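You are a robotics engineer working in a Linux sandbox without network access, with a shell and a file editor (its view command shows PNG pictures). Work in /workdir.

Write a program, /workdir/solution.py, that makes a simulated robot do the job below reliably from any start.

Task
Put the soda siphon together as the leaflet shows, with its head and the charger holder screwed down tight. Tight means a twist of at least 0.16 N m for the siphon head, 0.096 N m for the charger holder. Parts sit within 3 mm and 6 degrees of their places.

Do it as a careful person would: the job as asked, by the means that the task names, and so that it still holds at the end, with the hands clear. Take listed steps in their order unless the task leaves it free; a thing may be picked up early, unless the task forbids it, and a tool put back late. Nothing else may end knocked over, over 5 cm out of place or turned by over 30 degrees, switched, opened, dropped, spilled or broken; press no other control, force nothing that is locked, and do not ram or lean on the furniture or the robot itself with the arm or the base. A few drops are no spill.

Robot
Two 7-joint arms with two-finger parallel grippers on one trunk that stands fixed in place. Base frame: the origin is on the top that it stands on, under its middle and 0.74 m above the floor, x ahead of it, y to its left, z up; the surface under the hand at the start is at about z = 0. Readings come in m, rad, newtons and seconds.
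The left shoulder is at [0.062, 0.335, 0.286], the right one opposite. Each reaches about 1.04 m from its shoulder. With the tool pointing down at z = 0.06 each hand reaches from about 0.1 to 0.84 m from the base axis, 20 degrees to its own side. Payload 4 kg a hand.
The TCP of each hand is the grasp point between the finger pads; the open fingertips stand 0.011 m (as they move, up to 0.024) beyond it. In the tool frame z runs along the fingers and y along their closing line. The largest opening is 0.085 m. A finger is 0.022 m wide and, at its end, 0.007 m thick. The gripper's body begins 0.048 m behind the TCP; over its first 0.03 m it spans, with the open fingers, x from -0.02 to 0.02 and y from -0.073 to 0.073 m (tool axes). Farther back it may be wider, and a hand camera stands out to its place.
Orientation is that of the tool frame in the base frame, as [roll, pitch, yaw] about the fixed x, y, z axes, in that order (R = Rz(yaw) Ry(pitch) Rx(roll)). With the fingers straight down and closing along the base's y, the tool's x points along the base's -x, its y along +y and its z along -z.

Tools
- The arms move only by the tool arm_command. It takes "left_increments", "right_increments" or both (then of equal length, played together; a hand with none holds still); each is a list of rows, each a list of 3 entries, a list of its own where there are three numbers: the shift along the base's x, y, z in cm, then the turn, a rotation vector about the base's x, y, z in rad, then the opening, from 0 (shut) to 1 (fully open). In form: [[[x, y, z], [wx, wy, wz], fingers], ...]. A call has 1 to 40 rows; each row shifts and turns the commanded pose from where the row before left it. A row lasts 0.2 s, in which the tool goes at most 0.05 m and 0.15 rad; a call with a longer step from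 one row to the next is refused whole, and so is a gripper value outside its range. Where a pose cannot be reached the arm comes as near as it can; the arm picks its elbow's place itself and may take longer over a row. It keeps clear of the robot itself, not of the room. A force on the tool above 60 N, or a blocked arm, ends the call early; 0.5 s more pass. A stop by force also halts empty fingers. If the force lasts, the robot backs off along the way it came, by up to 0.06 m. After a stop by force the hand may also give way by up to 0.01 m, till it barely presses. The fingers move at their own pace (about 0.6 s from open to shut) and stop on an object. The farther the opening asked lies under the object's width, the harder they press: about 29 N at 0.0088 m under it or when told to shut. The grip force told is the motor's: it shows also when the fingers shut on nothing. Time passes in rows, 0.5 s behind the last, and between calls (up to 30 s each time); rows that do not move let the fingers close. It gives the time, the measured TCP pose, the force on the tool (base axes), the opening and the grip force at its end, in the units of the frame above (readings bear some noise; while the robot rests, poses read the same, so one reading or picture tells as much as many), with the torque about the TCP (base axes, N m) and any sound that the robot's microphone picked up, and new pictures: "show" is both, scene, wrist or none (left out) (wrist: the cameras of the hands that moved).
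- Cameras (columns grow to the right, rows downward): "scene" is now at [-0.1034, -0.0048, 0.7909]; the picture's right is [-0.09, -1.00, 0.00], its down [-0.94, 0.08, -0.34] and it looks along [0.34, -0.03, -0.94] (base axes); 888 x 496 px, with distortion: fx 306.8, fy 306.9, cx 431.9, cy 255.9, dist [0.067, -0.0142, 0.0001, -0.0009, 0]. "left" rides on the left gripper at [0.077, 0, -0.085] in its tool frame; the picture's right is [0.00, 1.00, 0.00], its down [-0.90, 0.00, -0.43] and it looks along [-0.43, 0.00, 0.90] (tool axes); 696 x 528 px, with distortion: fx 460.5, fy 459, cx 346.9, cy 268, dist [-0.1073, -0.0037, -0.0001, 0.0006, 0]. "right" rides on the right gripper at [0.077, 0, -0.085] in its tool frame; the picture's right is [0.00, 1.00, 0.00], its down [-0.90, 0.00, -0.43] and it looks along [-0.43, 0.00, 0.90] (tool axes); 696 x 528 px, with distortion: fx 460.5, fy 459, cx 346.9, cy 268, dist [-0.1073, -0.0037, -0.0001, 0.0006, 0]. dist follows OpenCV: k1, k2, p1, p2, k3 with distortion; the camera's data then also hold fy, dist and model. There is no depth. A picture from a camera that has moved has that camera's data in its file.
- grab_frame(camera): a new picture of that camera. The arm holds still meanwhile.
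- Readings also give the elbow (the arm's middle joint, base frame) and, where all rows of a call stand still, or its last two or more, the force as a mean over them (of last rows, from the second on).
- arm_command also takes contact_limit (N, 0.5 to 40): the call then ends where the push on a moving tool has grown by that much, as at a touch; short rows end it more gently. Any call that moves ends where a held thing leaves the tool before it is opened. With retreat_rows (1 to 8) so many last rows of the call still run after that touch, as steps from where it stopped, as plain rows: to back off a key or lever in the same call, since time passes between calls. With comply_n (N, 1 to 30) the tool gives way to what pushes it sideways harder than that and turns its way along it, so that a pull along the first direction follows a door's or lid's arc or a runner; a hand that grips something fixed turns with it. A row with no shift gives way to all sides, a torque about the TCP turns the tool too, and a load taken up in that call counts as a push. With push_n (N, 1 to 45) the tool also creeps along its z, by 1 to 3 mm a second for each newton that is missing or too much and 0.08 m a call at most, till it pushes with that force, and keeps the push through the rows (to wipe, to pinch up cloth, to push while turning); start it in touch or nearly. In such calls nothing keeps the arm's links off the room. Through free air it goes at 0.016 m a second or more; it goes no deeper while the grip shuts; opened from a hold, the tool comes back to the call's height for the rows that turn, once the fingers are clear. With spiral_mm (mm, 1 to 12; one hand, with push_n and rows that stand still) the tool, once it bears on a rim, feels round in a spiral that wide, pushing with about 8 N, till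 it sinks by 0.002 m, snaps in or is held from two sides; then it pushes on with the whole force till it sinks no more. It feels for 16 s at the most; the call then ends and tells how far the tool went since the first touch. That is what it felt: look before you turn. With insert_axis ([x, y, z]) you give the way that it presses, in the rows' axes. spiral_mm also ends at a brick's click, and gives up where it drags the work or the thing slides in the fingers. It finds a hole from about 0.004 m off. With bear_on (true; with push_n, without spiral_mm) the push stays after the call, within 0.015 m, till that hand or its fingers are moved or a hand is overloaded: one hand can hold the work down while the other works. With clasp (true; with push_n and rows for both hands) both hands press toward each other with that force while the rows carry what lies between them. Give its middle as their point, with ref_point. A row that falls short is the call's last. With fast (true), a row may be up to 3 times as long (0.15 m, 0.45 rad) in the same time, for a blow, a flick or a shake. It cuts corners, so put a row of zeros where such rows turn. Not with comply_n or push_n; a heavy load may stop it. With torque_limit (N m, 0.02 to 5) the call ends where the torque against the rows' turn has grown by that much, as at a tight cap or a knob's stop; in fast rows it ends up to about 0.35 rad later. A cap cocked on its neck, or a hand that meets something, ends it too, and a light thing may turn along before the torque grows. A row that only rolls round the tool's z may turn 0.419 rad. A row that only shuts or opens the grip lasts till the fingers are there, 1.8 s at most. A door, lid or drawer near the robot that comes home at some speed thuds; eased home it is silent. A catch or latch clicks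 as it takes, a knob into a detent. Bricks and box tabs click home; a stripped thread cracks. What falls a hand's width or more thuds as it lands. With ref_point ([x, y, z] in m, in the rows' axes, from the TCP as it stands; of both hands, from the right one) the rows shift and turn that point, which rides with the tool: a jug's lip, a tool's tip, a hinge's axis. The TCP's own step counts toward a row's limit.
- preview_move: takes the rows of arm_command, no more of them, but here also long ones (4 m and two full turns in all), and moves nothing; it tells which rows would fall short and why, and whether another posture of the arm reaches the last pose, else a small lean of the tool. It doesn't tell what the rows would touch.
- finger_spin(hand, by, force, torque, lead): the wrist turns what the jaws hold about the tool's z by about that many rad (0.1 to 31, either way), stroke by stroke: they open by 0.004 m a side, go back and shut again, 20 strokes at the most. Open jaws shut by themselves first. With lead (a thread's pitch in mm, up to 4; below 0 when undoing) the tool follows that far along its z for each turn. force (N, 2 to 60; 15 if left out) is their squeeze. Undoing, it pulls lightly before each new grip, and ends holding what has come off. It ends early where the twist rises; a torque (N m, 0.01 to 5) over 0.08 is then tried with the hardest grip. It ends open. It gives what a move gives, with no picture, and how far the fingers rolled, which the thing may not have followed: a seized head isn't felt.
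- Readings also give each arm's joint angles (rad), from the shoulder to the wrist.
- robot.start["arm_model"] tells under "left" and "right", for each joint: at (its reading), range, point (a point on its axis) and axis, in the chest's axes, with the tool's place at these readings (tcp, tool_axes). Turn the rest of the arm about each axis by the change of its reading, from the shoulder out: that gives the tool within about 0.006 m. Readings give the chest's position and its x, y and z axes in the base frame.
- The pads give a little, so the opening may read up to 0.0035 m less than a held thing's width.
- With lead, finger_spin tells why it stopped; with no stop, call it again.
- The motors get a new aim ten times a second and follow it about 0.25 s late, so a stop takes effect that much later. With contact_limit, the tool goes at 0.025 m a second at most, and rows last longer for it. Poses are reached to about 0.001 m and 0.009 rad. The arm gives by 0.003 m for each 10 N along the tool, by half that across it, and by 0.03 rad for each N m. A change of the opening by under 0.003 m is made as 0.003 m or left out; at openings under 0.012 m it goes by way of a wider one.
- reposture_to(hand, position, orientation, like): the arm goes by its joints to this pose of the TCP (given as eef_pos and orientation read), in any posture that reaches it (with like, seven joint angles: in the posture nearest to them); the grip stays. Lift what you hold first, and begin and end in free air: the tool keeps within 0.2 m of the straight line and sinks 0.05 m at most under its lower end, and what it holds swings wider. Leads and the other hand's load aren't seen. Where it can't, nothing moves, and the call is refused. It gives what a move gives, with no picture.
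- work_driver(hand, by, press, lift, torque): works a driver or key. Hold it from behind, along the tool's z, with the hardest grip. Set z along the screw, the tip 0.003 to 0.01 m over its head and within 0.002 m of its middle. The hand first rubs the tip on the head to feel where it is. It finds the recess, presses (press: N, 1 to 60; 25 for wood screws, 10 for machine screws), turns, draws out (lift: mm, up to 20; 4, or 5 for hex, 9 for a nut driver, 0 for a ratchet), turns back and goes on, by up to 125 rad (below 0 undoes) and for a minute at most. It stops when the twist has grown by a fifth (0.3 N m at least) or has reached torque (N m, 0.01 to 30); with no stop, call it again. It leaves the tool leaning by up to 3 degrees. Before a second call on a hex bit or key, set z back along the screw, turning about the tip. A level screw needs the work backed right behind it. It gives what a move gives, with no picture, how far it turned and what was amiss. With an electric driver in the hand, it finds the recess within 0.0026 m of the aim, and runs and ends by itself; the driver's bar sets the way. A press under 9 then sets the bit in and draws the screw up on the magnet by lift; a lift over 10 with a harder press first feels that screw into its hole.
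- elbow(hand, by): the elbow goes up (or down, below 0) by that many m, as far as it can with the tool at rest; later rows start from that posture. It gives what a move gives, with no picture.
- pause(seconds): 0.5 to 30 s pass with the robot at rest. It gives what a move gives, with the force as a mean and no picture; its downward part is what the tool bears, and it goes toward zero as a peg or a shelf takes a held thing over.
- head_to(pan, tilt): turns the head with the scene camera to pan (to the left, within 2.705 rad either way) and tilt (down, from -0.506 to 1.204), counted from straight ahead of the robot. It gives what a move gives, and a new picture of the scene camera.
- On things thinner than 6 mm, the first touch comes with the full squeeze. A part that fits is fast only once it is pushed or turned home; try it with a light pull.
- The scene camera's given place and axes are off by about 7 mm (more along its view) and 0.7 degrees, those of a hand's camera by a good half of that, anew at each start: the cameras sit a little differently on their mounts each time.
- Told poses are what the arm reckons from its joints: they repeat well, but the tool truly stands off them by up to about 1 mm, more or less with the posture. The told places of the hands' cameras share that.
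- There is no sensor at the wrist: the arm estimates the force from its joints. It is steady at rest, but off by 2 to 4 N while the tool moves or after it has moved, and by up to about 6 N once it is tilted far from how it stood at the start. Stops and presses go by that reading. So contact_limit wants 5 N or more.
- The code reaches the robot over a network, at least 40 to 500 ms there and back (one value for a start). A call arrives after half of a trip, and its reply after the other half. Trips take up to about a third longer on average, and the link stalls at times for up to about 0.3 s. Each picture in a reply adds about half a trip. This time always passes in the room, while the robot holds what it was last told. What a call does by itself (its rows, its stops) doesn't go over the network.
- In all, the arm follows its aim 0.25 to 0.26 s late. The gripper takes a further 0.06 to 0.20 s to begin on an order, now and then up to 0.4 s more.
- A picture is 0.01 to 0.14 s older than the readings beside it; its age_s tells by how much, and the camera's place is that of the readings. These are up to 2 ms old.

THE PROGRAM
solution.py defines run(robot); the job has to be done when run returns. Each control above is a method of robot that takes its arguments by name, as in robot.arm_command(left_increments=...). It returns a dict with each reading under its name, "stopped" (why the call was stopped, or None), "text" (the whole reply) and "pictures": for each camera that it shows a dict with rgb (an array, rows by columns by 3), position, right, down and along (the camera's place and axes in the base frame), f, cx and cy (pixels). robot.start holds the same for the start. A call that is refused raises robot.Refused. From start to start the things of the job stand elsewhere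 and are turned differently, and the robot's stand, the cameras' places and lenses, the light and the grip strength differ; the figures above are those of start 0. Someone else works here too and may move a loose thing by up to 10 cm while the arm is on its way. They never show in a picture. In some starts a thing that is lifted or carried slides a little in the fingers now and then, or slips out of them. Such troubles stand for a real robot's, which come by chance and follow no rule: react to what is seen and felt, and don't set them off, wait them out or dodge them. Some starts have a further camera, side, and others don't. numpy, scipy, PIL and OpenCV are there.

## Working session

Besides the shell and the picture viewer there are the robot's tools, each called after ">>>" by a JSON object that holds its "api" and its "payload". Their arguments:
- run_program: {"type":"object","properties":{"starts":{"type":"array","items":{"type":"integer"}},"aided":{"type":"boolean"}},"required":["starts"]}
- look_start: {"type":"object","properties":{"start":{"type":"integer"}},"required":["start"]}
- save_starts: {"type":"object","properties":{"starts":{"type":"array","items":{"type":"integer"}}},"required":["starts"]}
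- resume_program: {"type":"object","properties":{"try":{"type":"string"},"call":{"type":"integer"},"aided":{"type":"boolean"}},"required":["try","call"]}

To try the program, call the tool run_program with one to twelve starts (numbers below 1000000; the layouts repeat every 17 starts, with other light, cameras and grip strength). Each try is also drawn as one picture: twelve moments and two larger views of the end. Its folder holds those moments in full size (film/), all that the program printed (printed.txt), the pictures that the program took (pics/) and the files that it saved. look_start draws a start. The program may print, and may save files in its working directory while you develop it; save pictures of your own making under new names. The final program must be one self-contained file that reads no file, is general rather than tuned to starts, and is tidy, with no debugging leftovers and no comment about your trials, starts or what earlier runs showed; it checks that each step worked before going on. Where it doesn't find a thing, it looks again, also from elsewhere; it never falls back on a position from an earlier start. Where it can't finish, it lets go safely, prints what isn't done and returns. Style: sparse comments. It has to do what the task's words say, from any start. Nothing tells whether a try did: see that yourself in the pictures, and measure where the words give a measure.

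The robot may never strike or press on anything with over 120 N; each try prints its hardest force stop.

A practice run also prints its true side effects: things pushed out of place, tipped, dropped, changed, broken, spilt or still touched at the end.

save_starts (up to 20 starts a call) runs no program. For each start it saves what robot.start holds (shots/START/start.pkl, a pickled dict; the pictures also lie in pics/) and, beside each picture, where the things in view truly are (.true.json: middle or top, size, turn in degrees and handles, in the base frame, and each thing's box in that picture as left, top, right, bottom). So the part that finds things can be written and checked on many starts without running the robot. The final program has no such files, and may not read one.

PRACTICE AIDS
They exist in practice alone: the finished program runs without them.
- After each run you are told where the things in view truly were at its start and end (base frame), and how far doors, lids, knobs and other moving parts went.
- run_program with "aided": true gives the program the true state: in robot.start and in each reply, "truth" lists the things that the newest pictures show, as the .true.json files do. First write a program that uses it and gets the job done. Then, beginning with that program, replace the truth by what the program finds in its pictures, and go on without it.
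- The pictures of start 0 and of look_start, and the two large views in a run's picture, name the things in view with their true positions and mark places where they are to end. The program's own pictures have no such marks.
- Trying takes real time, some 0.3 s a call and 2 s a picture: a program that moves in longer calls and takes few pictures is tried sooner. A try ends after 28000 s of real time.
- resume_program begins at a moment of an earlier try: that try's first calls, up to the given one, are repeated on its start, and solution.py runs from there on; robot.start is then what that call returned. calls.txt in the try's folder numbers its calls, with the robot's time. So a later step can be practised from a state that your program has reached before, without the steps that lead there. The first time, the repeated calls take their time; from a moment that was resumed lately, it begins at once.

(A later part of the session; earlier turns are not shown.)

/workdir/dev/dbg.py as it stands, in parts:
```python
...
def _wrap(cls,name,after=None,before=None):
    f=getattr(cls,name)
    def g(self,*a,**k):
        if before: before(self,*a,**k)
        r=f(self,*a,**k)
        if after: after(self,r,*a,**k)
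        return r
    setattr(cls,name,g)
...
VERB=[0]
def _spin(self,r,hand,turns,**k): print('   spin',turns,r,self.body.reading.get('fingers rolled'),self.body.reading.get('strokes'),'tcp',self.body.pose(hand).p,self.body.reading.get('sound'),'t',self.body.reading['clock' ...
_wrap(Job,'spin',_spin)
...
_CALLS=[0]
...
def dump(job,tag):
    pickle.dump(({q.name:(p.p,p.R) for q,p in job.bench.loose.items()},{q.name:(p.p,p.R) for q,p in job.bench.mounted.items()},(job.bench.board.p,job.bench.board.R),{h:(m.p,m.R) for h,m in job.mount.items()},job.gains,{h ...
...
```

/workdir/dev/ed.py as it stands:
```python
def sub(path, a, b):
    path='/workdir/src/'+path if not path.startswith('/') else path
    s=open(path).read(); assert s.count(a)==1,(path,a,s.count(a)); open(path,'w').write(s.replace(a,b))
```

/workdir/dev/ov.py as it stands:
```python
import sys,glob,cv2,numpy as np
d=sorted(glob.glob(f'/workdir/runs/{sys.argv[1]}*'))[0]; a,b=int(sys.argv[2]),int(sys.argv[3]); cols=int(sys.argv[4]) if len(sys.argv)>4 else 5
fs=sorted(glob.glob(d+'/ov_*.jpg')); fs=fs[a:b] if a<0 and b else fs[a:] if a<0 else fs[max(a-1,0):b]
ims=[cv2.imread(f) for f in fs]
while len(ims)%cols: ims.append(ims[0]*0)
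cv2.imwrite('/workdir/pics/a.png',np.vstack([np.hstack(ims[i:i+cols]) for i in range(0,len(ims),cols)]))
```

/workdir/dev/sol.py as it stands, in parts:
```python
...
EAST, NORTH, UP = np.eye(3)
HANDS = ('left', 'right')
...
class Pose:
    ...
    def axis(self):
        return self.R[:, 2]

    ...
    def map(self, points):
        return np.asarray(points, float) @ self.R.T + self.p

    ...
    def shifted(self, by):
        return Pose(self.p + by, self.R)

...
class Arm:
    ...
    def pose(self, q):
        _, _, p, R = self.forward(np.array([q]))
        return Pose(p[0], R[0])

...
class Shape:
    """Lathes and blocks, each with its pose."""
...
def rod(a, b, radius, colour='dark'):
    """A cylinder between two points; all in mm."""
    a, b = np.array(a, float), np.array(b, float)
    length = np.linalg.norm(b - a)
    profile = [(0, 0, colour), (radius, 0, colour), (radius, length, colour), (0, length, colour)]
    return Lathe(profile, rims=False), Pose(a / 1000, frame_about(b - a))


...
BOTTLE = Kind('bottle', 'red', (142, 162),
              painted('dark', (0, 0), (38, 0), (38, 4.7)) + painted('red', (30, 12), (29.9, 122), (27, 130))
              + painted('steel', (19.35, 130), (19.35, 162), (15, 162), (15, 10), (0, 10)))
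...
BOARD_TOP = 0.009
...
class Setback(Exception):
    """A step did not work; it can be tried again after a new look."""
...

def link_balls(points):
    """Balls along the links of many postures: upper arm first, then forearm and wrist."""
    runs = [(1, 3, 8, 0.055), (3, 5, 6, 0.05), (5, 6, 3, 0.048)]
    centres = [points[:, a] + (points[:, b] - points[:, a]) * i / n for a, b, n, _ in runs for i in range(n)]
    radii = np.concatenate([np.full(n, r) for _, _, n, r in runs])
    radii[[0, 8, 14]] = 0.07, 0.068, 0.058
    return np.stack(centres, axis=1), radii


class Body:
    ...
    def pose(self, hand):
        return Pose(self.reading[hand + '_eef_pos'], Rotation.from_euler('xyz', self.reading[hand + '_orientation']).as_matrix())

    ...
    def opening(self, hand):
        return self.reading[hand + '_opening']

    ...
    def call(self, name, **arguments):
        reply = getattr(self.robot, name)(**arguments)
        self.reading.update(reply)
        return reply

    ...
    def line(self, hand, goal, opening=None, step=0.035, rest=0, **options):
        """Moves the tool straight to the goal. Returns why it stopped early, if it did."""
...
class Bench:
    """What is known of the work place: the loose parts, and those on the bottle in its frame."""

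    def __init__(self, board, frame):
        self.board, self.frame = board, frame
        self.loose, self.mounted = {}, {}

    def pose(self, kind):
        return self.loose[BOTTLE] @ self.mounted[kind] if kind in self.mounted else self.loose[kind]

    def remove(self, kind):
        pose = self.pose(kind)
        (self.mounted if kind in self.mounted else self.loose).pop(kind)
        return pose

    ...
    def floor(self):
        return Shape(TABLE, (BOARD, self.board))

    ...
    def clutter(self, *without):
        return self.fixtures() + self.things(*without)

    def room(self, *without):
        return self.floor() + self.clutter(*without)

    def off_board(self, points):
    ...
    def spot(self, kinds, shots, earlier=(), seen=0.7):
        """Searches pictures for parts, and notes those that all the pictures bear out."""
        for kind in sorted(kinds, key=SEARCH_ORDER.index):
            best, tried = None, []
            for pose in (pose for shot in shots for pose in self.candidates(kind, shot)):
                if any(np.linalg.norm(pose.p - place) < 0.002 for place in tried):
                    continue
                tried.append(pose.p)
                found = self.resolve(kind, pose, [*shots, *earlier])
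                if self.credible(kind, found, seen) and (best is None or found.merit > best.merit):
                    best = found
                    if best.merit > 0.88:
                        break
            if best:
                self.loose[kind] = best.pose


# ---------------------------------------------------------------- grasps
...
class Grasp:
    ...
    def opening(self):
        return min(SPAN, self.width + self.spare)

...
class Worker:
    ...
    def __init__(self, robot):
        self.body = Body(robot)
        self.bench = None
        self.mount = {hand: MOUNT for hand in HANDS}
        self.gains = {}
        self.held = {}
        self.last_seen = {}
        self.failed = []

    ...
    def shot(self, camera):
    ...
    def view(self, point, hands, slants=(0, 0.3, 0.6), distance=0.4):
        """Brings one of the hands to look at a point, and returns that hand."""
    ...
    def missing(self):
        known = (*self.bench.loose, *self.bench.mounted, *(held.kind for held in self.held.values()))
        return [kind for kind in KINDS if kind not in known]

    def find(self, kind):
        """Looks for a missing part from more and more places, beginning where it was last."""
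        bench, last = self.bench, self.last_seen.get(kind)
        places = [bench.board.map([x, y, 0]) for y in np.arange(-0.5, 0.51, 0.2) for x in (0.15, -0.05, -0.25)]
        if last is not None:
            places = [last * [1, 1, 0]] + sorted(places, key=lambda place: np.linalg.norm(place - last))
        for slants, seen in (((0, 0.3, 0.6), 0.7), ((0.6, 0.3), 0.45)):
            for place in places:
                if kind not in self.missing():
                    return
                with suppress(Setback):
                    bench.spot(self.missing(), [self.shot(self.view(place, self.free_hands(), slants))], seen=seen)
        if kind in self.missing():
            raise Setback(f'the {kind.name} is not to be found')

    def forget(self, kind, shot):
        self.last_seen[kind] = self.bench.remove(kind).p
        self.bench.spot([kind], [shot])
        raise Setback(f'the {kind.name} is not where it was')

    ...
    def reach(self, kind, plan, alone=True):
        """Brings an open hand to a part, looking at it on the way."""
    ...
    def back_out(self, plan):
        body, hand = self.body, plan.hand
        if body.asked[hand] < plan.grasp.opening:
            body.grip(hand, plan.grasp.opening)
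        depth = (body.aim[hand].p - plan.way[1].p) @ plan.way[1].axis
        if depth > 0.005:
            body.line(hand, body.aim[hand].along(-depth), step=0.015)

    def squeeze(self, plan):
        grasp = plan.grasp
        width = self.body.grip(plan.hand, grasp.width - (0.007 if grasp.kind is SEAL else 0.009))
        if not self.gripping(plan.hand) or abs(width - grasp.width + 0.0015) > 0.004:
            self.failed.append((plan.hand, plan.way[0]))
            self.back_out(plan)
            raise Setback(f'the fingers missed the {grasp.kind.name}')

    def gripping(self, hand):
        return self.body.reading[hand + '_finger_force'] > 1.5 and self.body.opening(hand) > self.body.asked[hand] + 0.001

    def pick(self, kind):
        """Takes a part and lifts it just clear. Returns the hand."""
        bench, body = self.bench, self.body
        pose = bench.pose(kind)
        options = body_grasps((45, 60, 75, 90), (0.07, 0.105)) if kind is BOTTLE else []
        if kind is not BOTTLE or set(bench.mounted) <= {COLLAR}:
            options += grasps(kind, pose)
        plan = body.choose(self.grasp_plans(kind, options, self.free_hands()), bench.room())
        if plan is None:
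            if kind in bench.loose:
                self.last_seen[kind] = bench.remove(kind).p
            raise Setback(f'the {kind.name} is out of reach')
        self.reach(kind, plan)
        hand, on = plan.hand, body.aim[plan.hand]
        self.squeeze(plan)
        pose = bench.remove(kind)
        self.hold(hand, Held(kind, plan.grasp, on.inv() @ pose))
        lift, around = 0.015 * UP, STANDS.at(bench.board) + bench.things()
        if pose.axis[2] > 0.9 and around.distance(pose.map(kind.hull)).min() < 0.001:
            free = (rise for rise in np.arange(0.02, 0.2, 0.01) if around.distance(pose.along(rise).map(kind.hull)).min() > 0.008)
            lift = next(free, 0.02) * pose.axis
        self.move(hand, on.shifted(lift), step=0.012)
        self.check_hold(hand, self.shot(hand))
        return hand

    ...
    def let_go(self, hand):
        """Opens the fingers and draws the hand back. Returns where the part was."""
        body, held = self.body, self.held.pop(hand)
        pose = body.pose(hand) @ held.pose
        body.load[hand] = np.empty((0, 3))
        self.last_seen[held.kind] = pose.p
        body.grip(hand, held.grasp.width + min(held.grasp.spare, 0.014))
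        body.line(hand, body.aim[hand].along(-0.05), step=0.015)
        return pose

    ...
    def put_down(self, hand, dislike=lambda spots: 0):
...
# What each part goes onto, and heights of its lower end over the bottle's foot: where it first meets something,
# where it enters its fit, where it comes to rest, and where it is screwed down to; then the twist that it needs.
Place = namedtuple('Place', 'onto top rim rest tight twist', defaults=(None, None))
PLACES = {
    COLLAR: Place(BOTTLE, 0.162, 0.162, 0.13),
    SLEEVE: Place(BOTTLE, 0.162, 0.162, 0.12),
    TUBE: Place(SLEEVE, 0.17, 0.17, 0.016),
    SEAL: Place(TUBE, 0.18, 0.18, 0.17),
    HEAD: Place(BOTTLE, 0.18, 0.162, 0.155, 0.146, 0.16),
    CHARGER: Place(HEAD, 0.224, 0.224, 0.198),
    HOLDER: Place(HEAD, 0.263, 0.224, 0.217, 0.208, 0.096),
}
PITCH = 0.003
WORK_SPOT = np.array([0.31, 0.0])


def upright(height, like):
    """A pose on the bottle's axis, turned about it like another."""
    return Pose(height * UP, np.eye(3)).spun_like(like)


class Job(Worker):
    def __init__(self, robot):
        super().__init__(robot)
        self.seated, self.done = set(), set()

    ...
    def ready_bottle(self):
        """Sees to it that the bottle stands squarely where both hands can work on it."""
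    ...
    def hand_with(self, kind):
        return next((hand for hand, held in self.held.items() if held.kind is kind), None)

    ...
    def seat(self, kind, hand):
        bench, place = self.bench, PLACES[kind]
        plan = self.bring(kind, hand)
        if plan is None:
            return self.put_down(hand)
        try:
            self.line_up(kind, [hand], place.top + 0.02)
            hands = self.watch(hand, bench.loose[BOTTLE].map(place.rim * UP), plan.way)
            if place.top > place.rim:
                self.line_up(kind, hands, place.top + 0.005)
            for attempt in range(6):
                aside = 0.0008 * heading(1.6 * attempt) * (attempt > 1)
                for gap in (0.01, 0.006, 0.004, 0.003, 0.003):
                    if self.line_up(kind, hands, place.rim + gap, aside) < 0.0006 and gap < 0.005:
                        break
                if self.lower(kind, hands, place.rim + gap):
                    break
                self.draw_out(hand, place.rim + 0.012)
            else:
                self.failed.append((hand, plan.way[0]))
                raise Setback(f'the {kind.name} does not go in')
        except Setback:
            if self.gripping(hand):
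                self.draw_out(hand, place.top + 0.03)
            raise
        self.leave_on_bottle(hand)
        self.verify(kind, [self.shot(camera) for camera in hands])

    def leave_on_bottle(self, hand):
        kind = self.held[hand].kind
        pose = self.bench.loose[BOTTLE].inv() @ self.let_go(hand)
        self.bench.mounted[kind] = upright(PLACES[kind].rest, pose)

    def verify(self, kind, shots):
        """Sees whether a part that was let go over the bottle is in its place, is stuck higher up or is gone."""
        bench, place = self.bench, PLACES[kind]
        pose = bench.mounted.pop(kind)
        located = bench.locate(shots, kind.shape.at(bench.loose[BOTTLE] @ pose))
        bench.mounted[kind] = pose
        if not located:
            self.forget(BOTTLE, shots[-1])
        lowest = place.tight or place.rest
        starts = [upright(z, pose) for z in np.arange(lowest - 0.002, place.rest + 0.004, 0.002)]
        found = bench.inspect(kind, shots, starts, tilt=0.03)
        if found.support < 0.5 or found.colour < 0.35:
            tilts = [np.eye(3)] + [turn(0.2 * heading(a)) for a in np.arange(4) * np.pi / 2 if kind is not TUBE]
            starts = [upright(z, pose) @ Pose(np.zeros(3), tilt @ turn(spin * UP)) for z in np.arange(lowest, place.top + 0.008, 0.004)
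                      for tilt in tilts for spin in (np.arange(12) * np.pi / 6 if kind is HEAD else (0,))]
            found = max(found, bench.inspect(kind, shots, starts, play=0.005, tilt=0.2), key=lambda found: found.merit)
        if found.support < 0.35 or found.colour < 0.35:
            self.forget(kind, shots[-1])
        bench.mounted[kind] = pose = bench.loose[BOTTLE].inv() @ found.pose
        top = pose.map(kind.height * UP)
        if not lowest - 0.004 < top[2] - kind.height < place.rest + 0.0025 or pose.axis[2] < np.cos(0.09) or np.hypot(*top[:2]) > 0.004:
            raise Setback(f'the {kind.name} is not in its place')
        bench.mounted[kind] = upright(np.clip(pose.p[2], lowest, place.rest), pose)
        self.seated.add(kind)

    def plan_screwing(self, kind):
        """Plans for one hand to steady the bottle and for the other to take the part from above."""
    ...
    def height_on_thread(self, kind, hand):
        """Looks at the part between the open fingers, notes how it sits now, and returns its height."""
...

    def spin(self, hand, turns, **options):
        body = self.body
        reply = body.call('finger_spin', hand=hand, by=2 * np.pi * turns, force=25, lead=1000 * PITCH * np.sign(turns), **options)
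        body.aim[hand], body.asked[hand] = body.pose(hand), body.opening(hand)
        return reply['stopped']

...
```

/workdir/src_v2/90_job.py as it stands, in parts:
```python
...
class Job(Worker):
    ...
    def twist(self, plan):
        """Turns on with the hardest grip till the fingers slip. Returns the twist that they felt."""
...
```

```bash
cd /workdir; python3 dev/ov.py 020_start10 -20 0
```

```text
(no output)
```

View /workdir/pics/a.png

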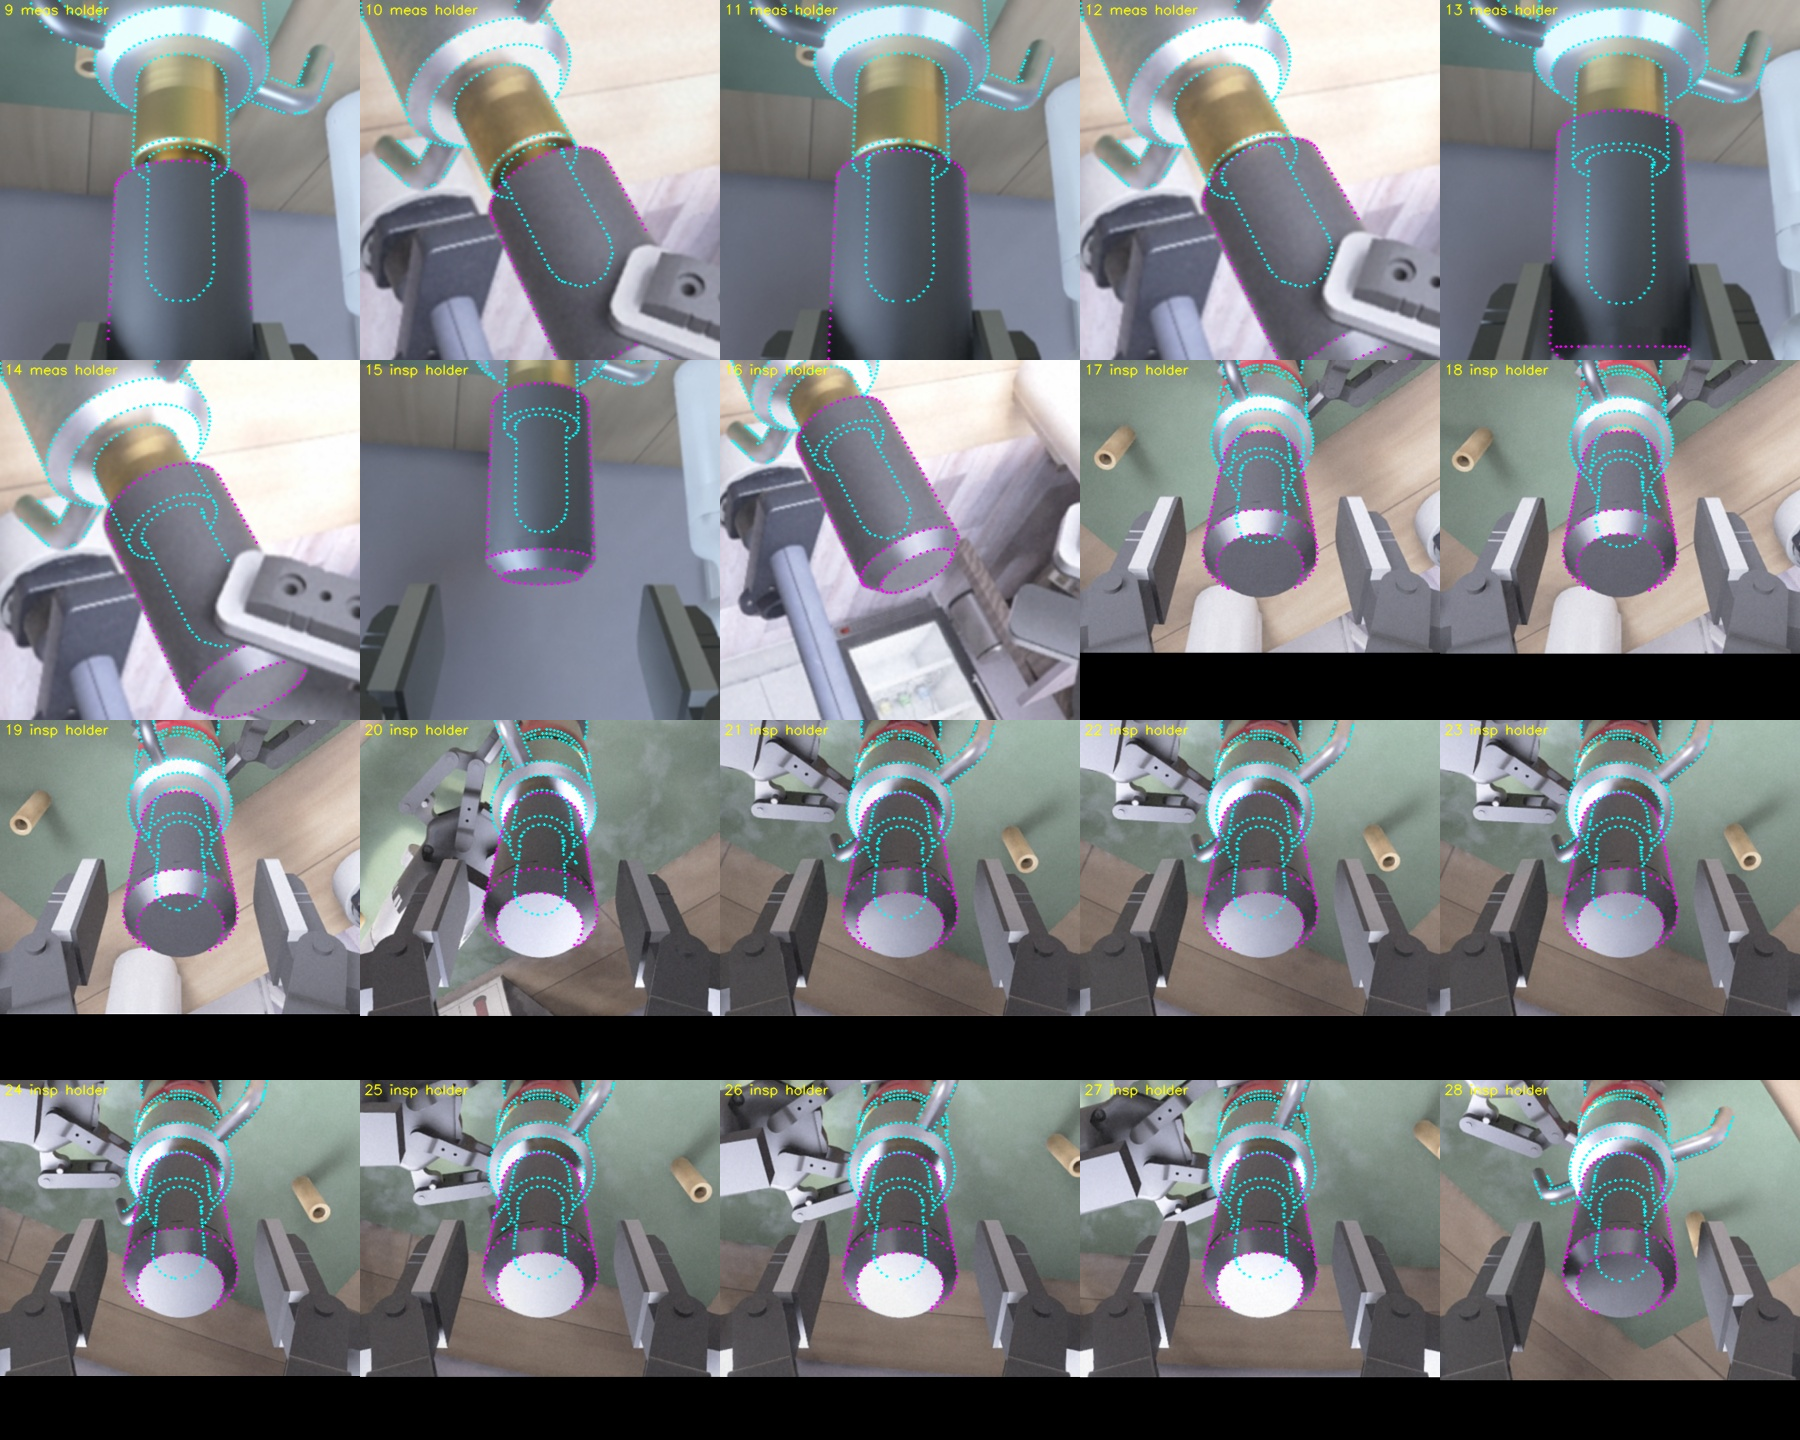

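```bash
cd /workdir; cat > /tmp/e2.py <<'EOF'
from ed import sub
sub('60_find.py', '''    """What is known of the work place: the loose parts, and those on the bottle in its frame."""''',
 '''    """What is known of the work place: the loose parts, those on the bottle (in its frame), and where lost ones were."""''')
sub('60_find.py', "self.loose, self.mounted = {}, {}", "self.loose, self.mounted, self.lost = {}, {}, {}")
sub('60_find.py', '''        return self.floor() + self.clutter(*without)
''', '''        room = self.floor() + self.clutter(*without)
        if BOTTLE in self.lost:
            height = max([BOTTLE.height] + [pose.p[2] + kind.height for kind, pose in self.mounted.items()])
            foot = self.lost[BOTTLE] * [1000, 1000, 0]
            room += Shape(rod(foot, foot + 1000 * (height + BOARD_TOP) * UP, 130))
        return room
''')
sub('60_find.py', '''                self.loose[kind] = best.pose
''', '''                self.loose[kind] = best.pose
                self.lost.pop(kind, None)
''')
sub('80_work.py', "        self.last_seen = {}\n", "")
sub('80_work.py', "self.bench, self.last_seen.get(kind)", "self.bench, self.bench.lost.get(kind)")
sub('80_work.py', "        self.last_seen[kind] = self.bench.remove(kind).p\n", "        self.bench.lost[kind] = self.bench.remove(kind).p\n")
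sub('80_work.py', "self.last_seen[kind] = bench.remove(kind).p", "bench.lost[kind] = bench.remove(kind).p")
sub('80_work.py', "        self.last_seen[held.kind] = pose.p\n", "")
sub('80_work.py', "raise Setback(f'the {kind.name} is not to be found')", "raise Lost(f'the {kind.name} is not to be found')")
sub('40_motion.py', '''def link_balls(''', '''class Lost(Setback):
    """A search of the whole table has not found a part."""


def link_balls(''')
s=open('/workdir/src/90_job.py').read()
s=s.replace("where it is screwed down to; then the twist that it needs.","where it is screwed down to; then its pitch and twist.")
s=s.replace("'onto top rim rest tight twist', defaults=(None, None)","'onto top rim rest tight pitch twist', defaults=(None, None, None)")
s=s.replace("0.146, 0.16)","0.146, 0.003, 0.16)").replace("0.208, 0.096)","0.208, 0.002, 0.096)").replace("PITCH = 0.003\n","")
s=s.replace("self.seated, self.done = set(), set()","self.seated, self.done = set(), set()")
s=s.replace('''            return self.put_down(hand)
''','''            self.put_down(hand)
            raise Setback(f'the {kind.name} needs another grip')
''')
a=s.index('    def spin(self')
s=s[:a]+'''    def spin(self, kind, hand, turns):
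        body, place = self.body, PLACES[kind]
        reply = body.call('finger_spin', hand=hand, by=2 * np.pi * turns, force=25, torque=2 * place.twist + 0.3 * (turns < 0),
                          lead=1000 * place.pitch * np.sign(turns))
        body.aim[hand], body.asked[hand] = body.pose(hand), body.opening(hand)
        return reply['stopped']

    def run_down(self, kind, hand):
        """Turns the part till the twist stops it twice running. One that stays high on its thread is undone again."""
        body, place, stops = self.body, PLACES[kind], 0
        height = self.height_on_thread(kind, hand)
        depth = height - body.pose(hand).p[2]
        for _ in range(12):
            stops = stops + 1 if self.spin(kind, hand, 1) else 0
            height = self.height_on_thread(kind, hand)
            if stops == 2 or height - body.pose(hand).p[2] > depth + 0.005:
                break
        if height > place.tight + 0.0045:
            self.seated.discard(kind)
            self.spin(kind, hand, -0.5 - max(place.rest - height, 0) / place.pitch)
            raise Setback(f'the {kind.name} does not go down its thread')
        if stops < 2:
            raise Setback(f'the {kind.name} does not get tight')

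    def screw(self, kind):
        bench, place = self.bench, PLACES[kind]
        steadying, turning = self.plan_screwing(kind)
        self.reach(BOTTLE, steadying)
        self.squeeze(steadying)
        try:
            self.reach(kind, turning, alone=False)
            try:
                self.run_down(kind, turning.hand)
            finally:
                self.back_out(turning)
        finally:
            self.back_out(steadying)
        self.look_over(kind)
        if bench.mounted[kind].p[2] > place.tight + 0.002:
            raise Setback(f'the {kind.name} is not fully down')
        bench.mounted[kind] = upright(place.tight, bench.mounted[kind])

    def look_over(self, kind):
        """Checks a part on the bottle from two sides."""
        self.seated.discard(kind)
        top = self.bench.loose[BOTTLE].map(PLACES[kind].rim * UP)
        self.verify(kind, [self.shot(self.view(top, [hand], (1.0, 0.8, 0.6), 0.28)) for hand in HANDS])

    def fit_part(self, kind):
        bench = self.bench
        self.ready_bottle()
        if kind in bench.mounted and kind not in self.seated:
            with suppress(Misplaced):
                self.look_over(kind)
        if kind not in self.seated:
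            self.find(kind)
            self.seat(kind, self.hand_with(kind) or self.pick(kind))
        if PLACES[kind].twist:
            self.screw(kind)
        self.done.add(kind)

    def recover(self):
        """Opens a hand that has lost its part. A part lost over the bottle is looked for there first."""
        bench = self.bench
        for hand, (kind, _, held) in list(self.held.items()):
            if not self.gripping(hand):
                lost = (self.body.pose(hand) @ held).p
                if BOTTLE in bench.loose and np.linalg.norm((lost - bench.loose[BOTTLE].p)[:2]) < 0.03:
                    self.leave_on_bottle(hand)
                else:
                    bench.lost[kind] = self.let_go(hand).p

    def persist(self, step, *arguments, patience=20):
        """Does a step, and after a setback does it again."""
        while True:
            try:
                return step(*arguments)
            except (Setback, self.body.robot.Refused) as trouble:
                patience -= 10 if isinstance(trouble, Lost) else 1
                self.recover()
                if patience <= 0:
                    raise

    def assemble(self):
        self.persist(self.survey, patience=3)
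        for kind in self.missing():
            with suppress(Setback):
                self.find(kind)
        for kind in PLACES:
            self.persist(self.fit_part, kind)

    def withdraw(self):
        """Puts down what is still held and takes both hands away."""
        body, refusals = self.body, (Setback, self.body.robot.Refused)
        for hand in list(self.held):
            with suppress(*refusals):
                self.put_down(hand)
            if hand in self.held:
                body.line(hand, body.aim[hand].shifted(-body.aim[hand].p[2] * UP), step=0.01, contact_limit=6)
                self.let_go(hand)
        for hand in HANDS * bool(self.bench):
            with suppress(*refusals):
                self.persist(self.park, hand, patience=3)


def run(robot):
    job = Job(robot)
    try:
        job.assemble()
    except (Setback, robot.Refused) as trouble:
        print(f'Stopped: {trouble}.')
    finally:
        job.withdraw()
        left = [kind.name for kind in PLACES if kind not in job.done]
        print(f'Not done: {", ".join(left)}.' if left else 'The siphon is put together, with head and charger holder tight.')
'''
s=s.replace("raise Setback(f'the {kind.name} is not in its place')","raise Misplaced(f'the {kind.name} is not in its place')")
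s=s.replace('''def upright(''','''class Misplaced(Setback):
    """A part is on the bottle, but not in its place."""


def upright(''')
open('/workdir/src/90_job.py','w').write(s)
sub('/workdir/dev/dbg.py',"def _spin(self,r,hand,turns,**k):","def _spin(self,r,kind,hand,turns,**k):")
EOF
PYTHONPATH=dev python3 /tmp/e2.py
cat > dev/x2.py <<'EOF'

import traceback
_JOB=[None]
_fp=Job.fit_part
def _fit_part(self,kind):
    _JOB[0]=self
    try: _fp(self,kind)
    except Exception as e:
        print('SETBACK',type(e).__name__,str(e)[:200],'t',self.body.reading['clock'],'calls',_CALLS[0],[f.name for f in traceback.extract_tb(e.__traceback__)][2:]); raise
    dump(self,kind.name)
Job.fit_part=_fit_part
def _spot(self,r,kinds,shots,*a,**k): print('   spot',[(q.name,(self.loose[q].map(q.body.middle)).round(3).tolist(),round(float(self.loose[q].axis[2]),2)) if q in self.loose else q.name+'?' for q in kinds])
_wrap(Bench,'spot',_spot)
def _snd(self,r,name,**k):
    if r.get('sound') or r.get('stopped') and name!='finger_spin': print('      !',name,r.get('stopped'),'sound',r.get('sound'),'t',r['clock'])
_wrap(Body,'call',_snd)
_run=run
def run(robot):
    _run(robot)
    print(' '*1500)
EOF
dev/build.sh dev/dbg.py dev/x2.py; python3 -c "import solution; print('ok')"; python3 -m pyflakes dev/sol.py 2>&1 | head
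```

```text
ok
python3.13: No module named pyflakes
```

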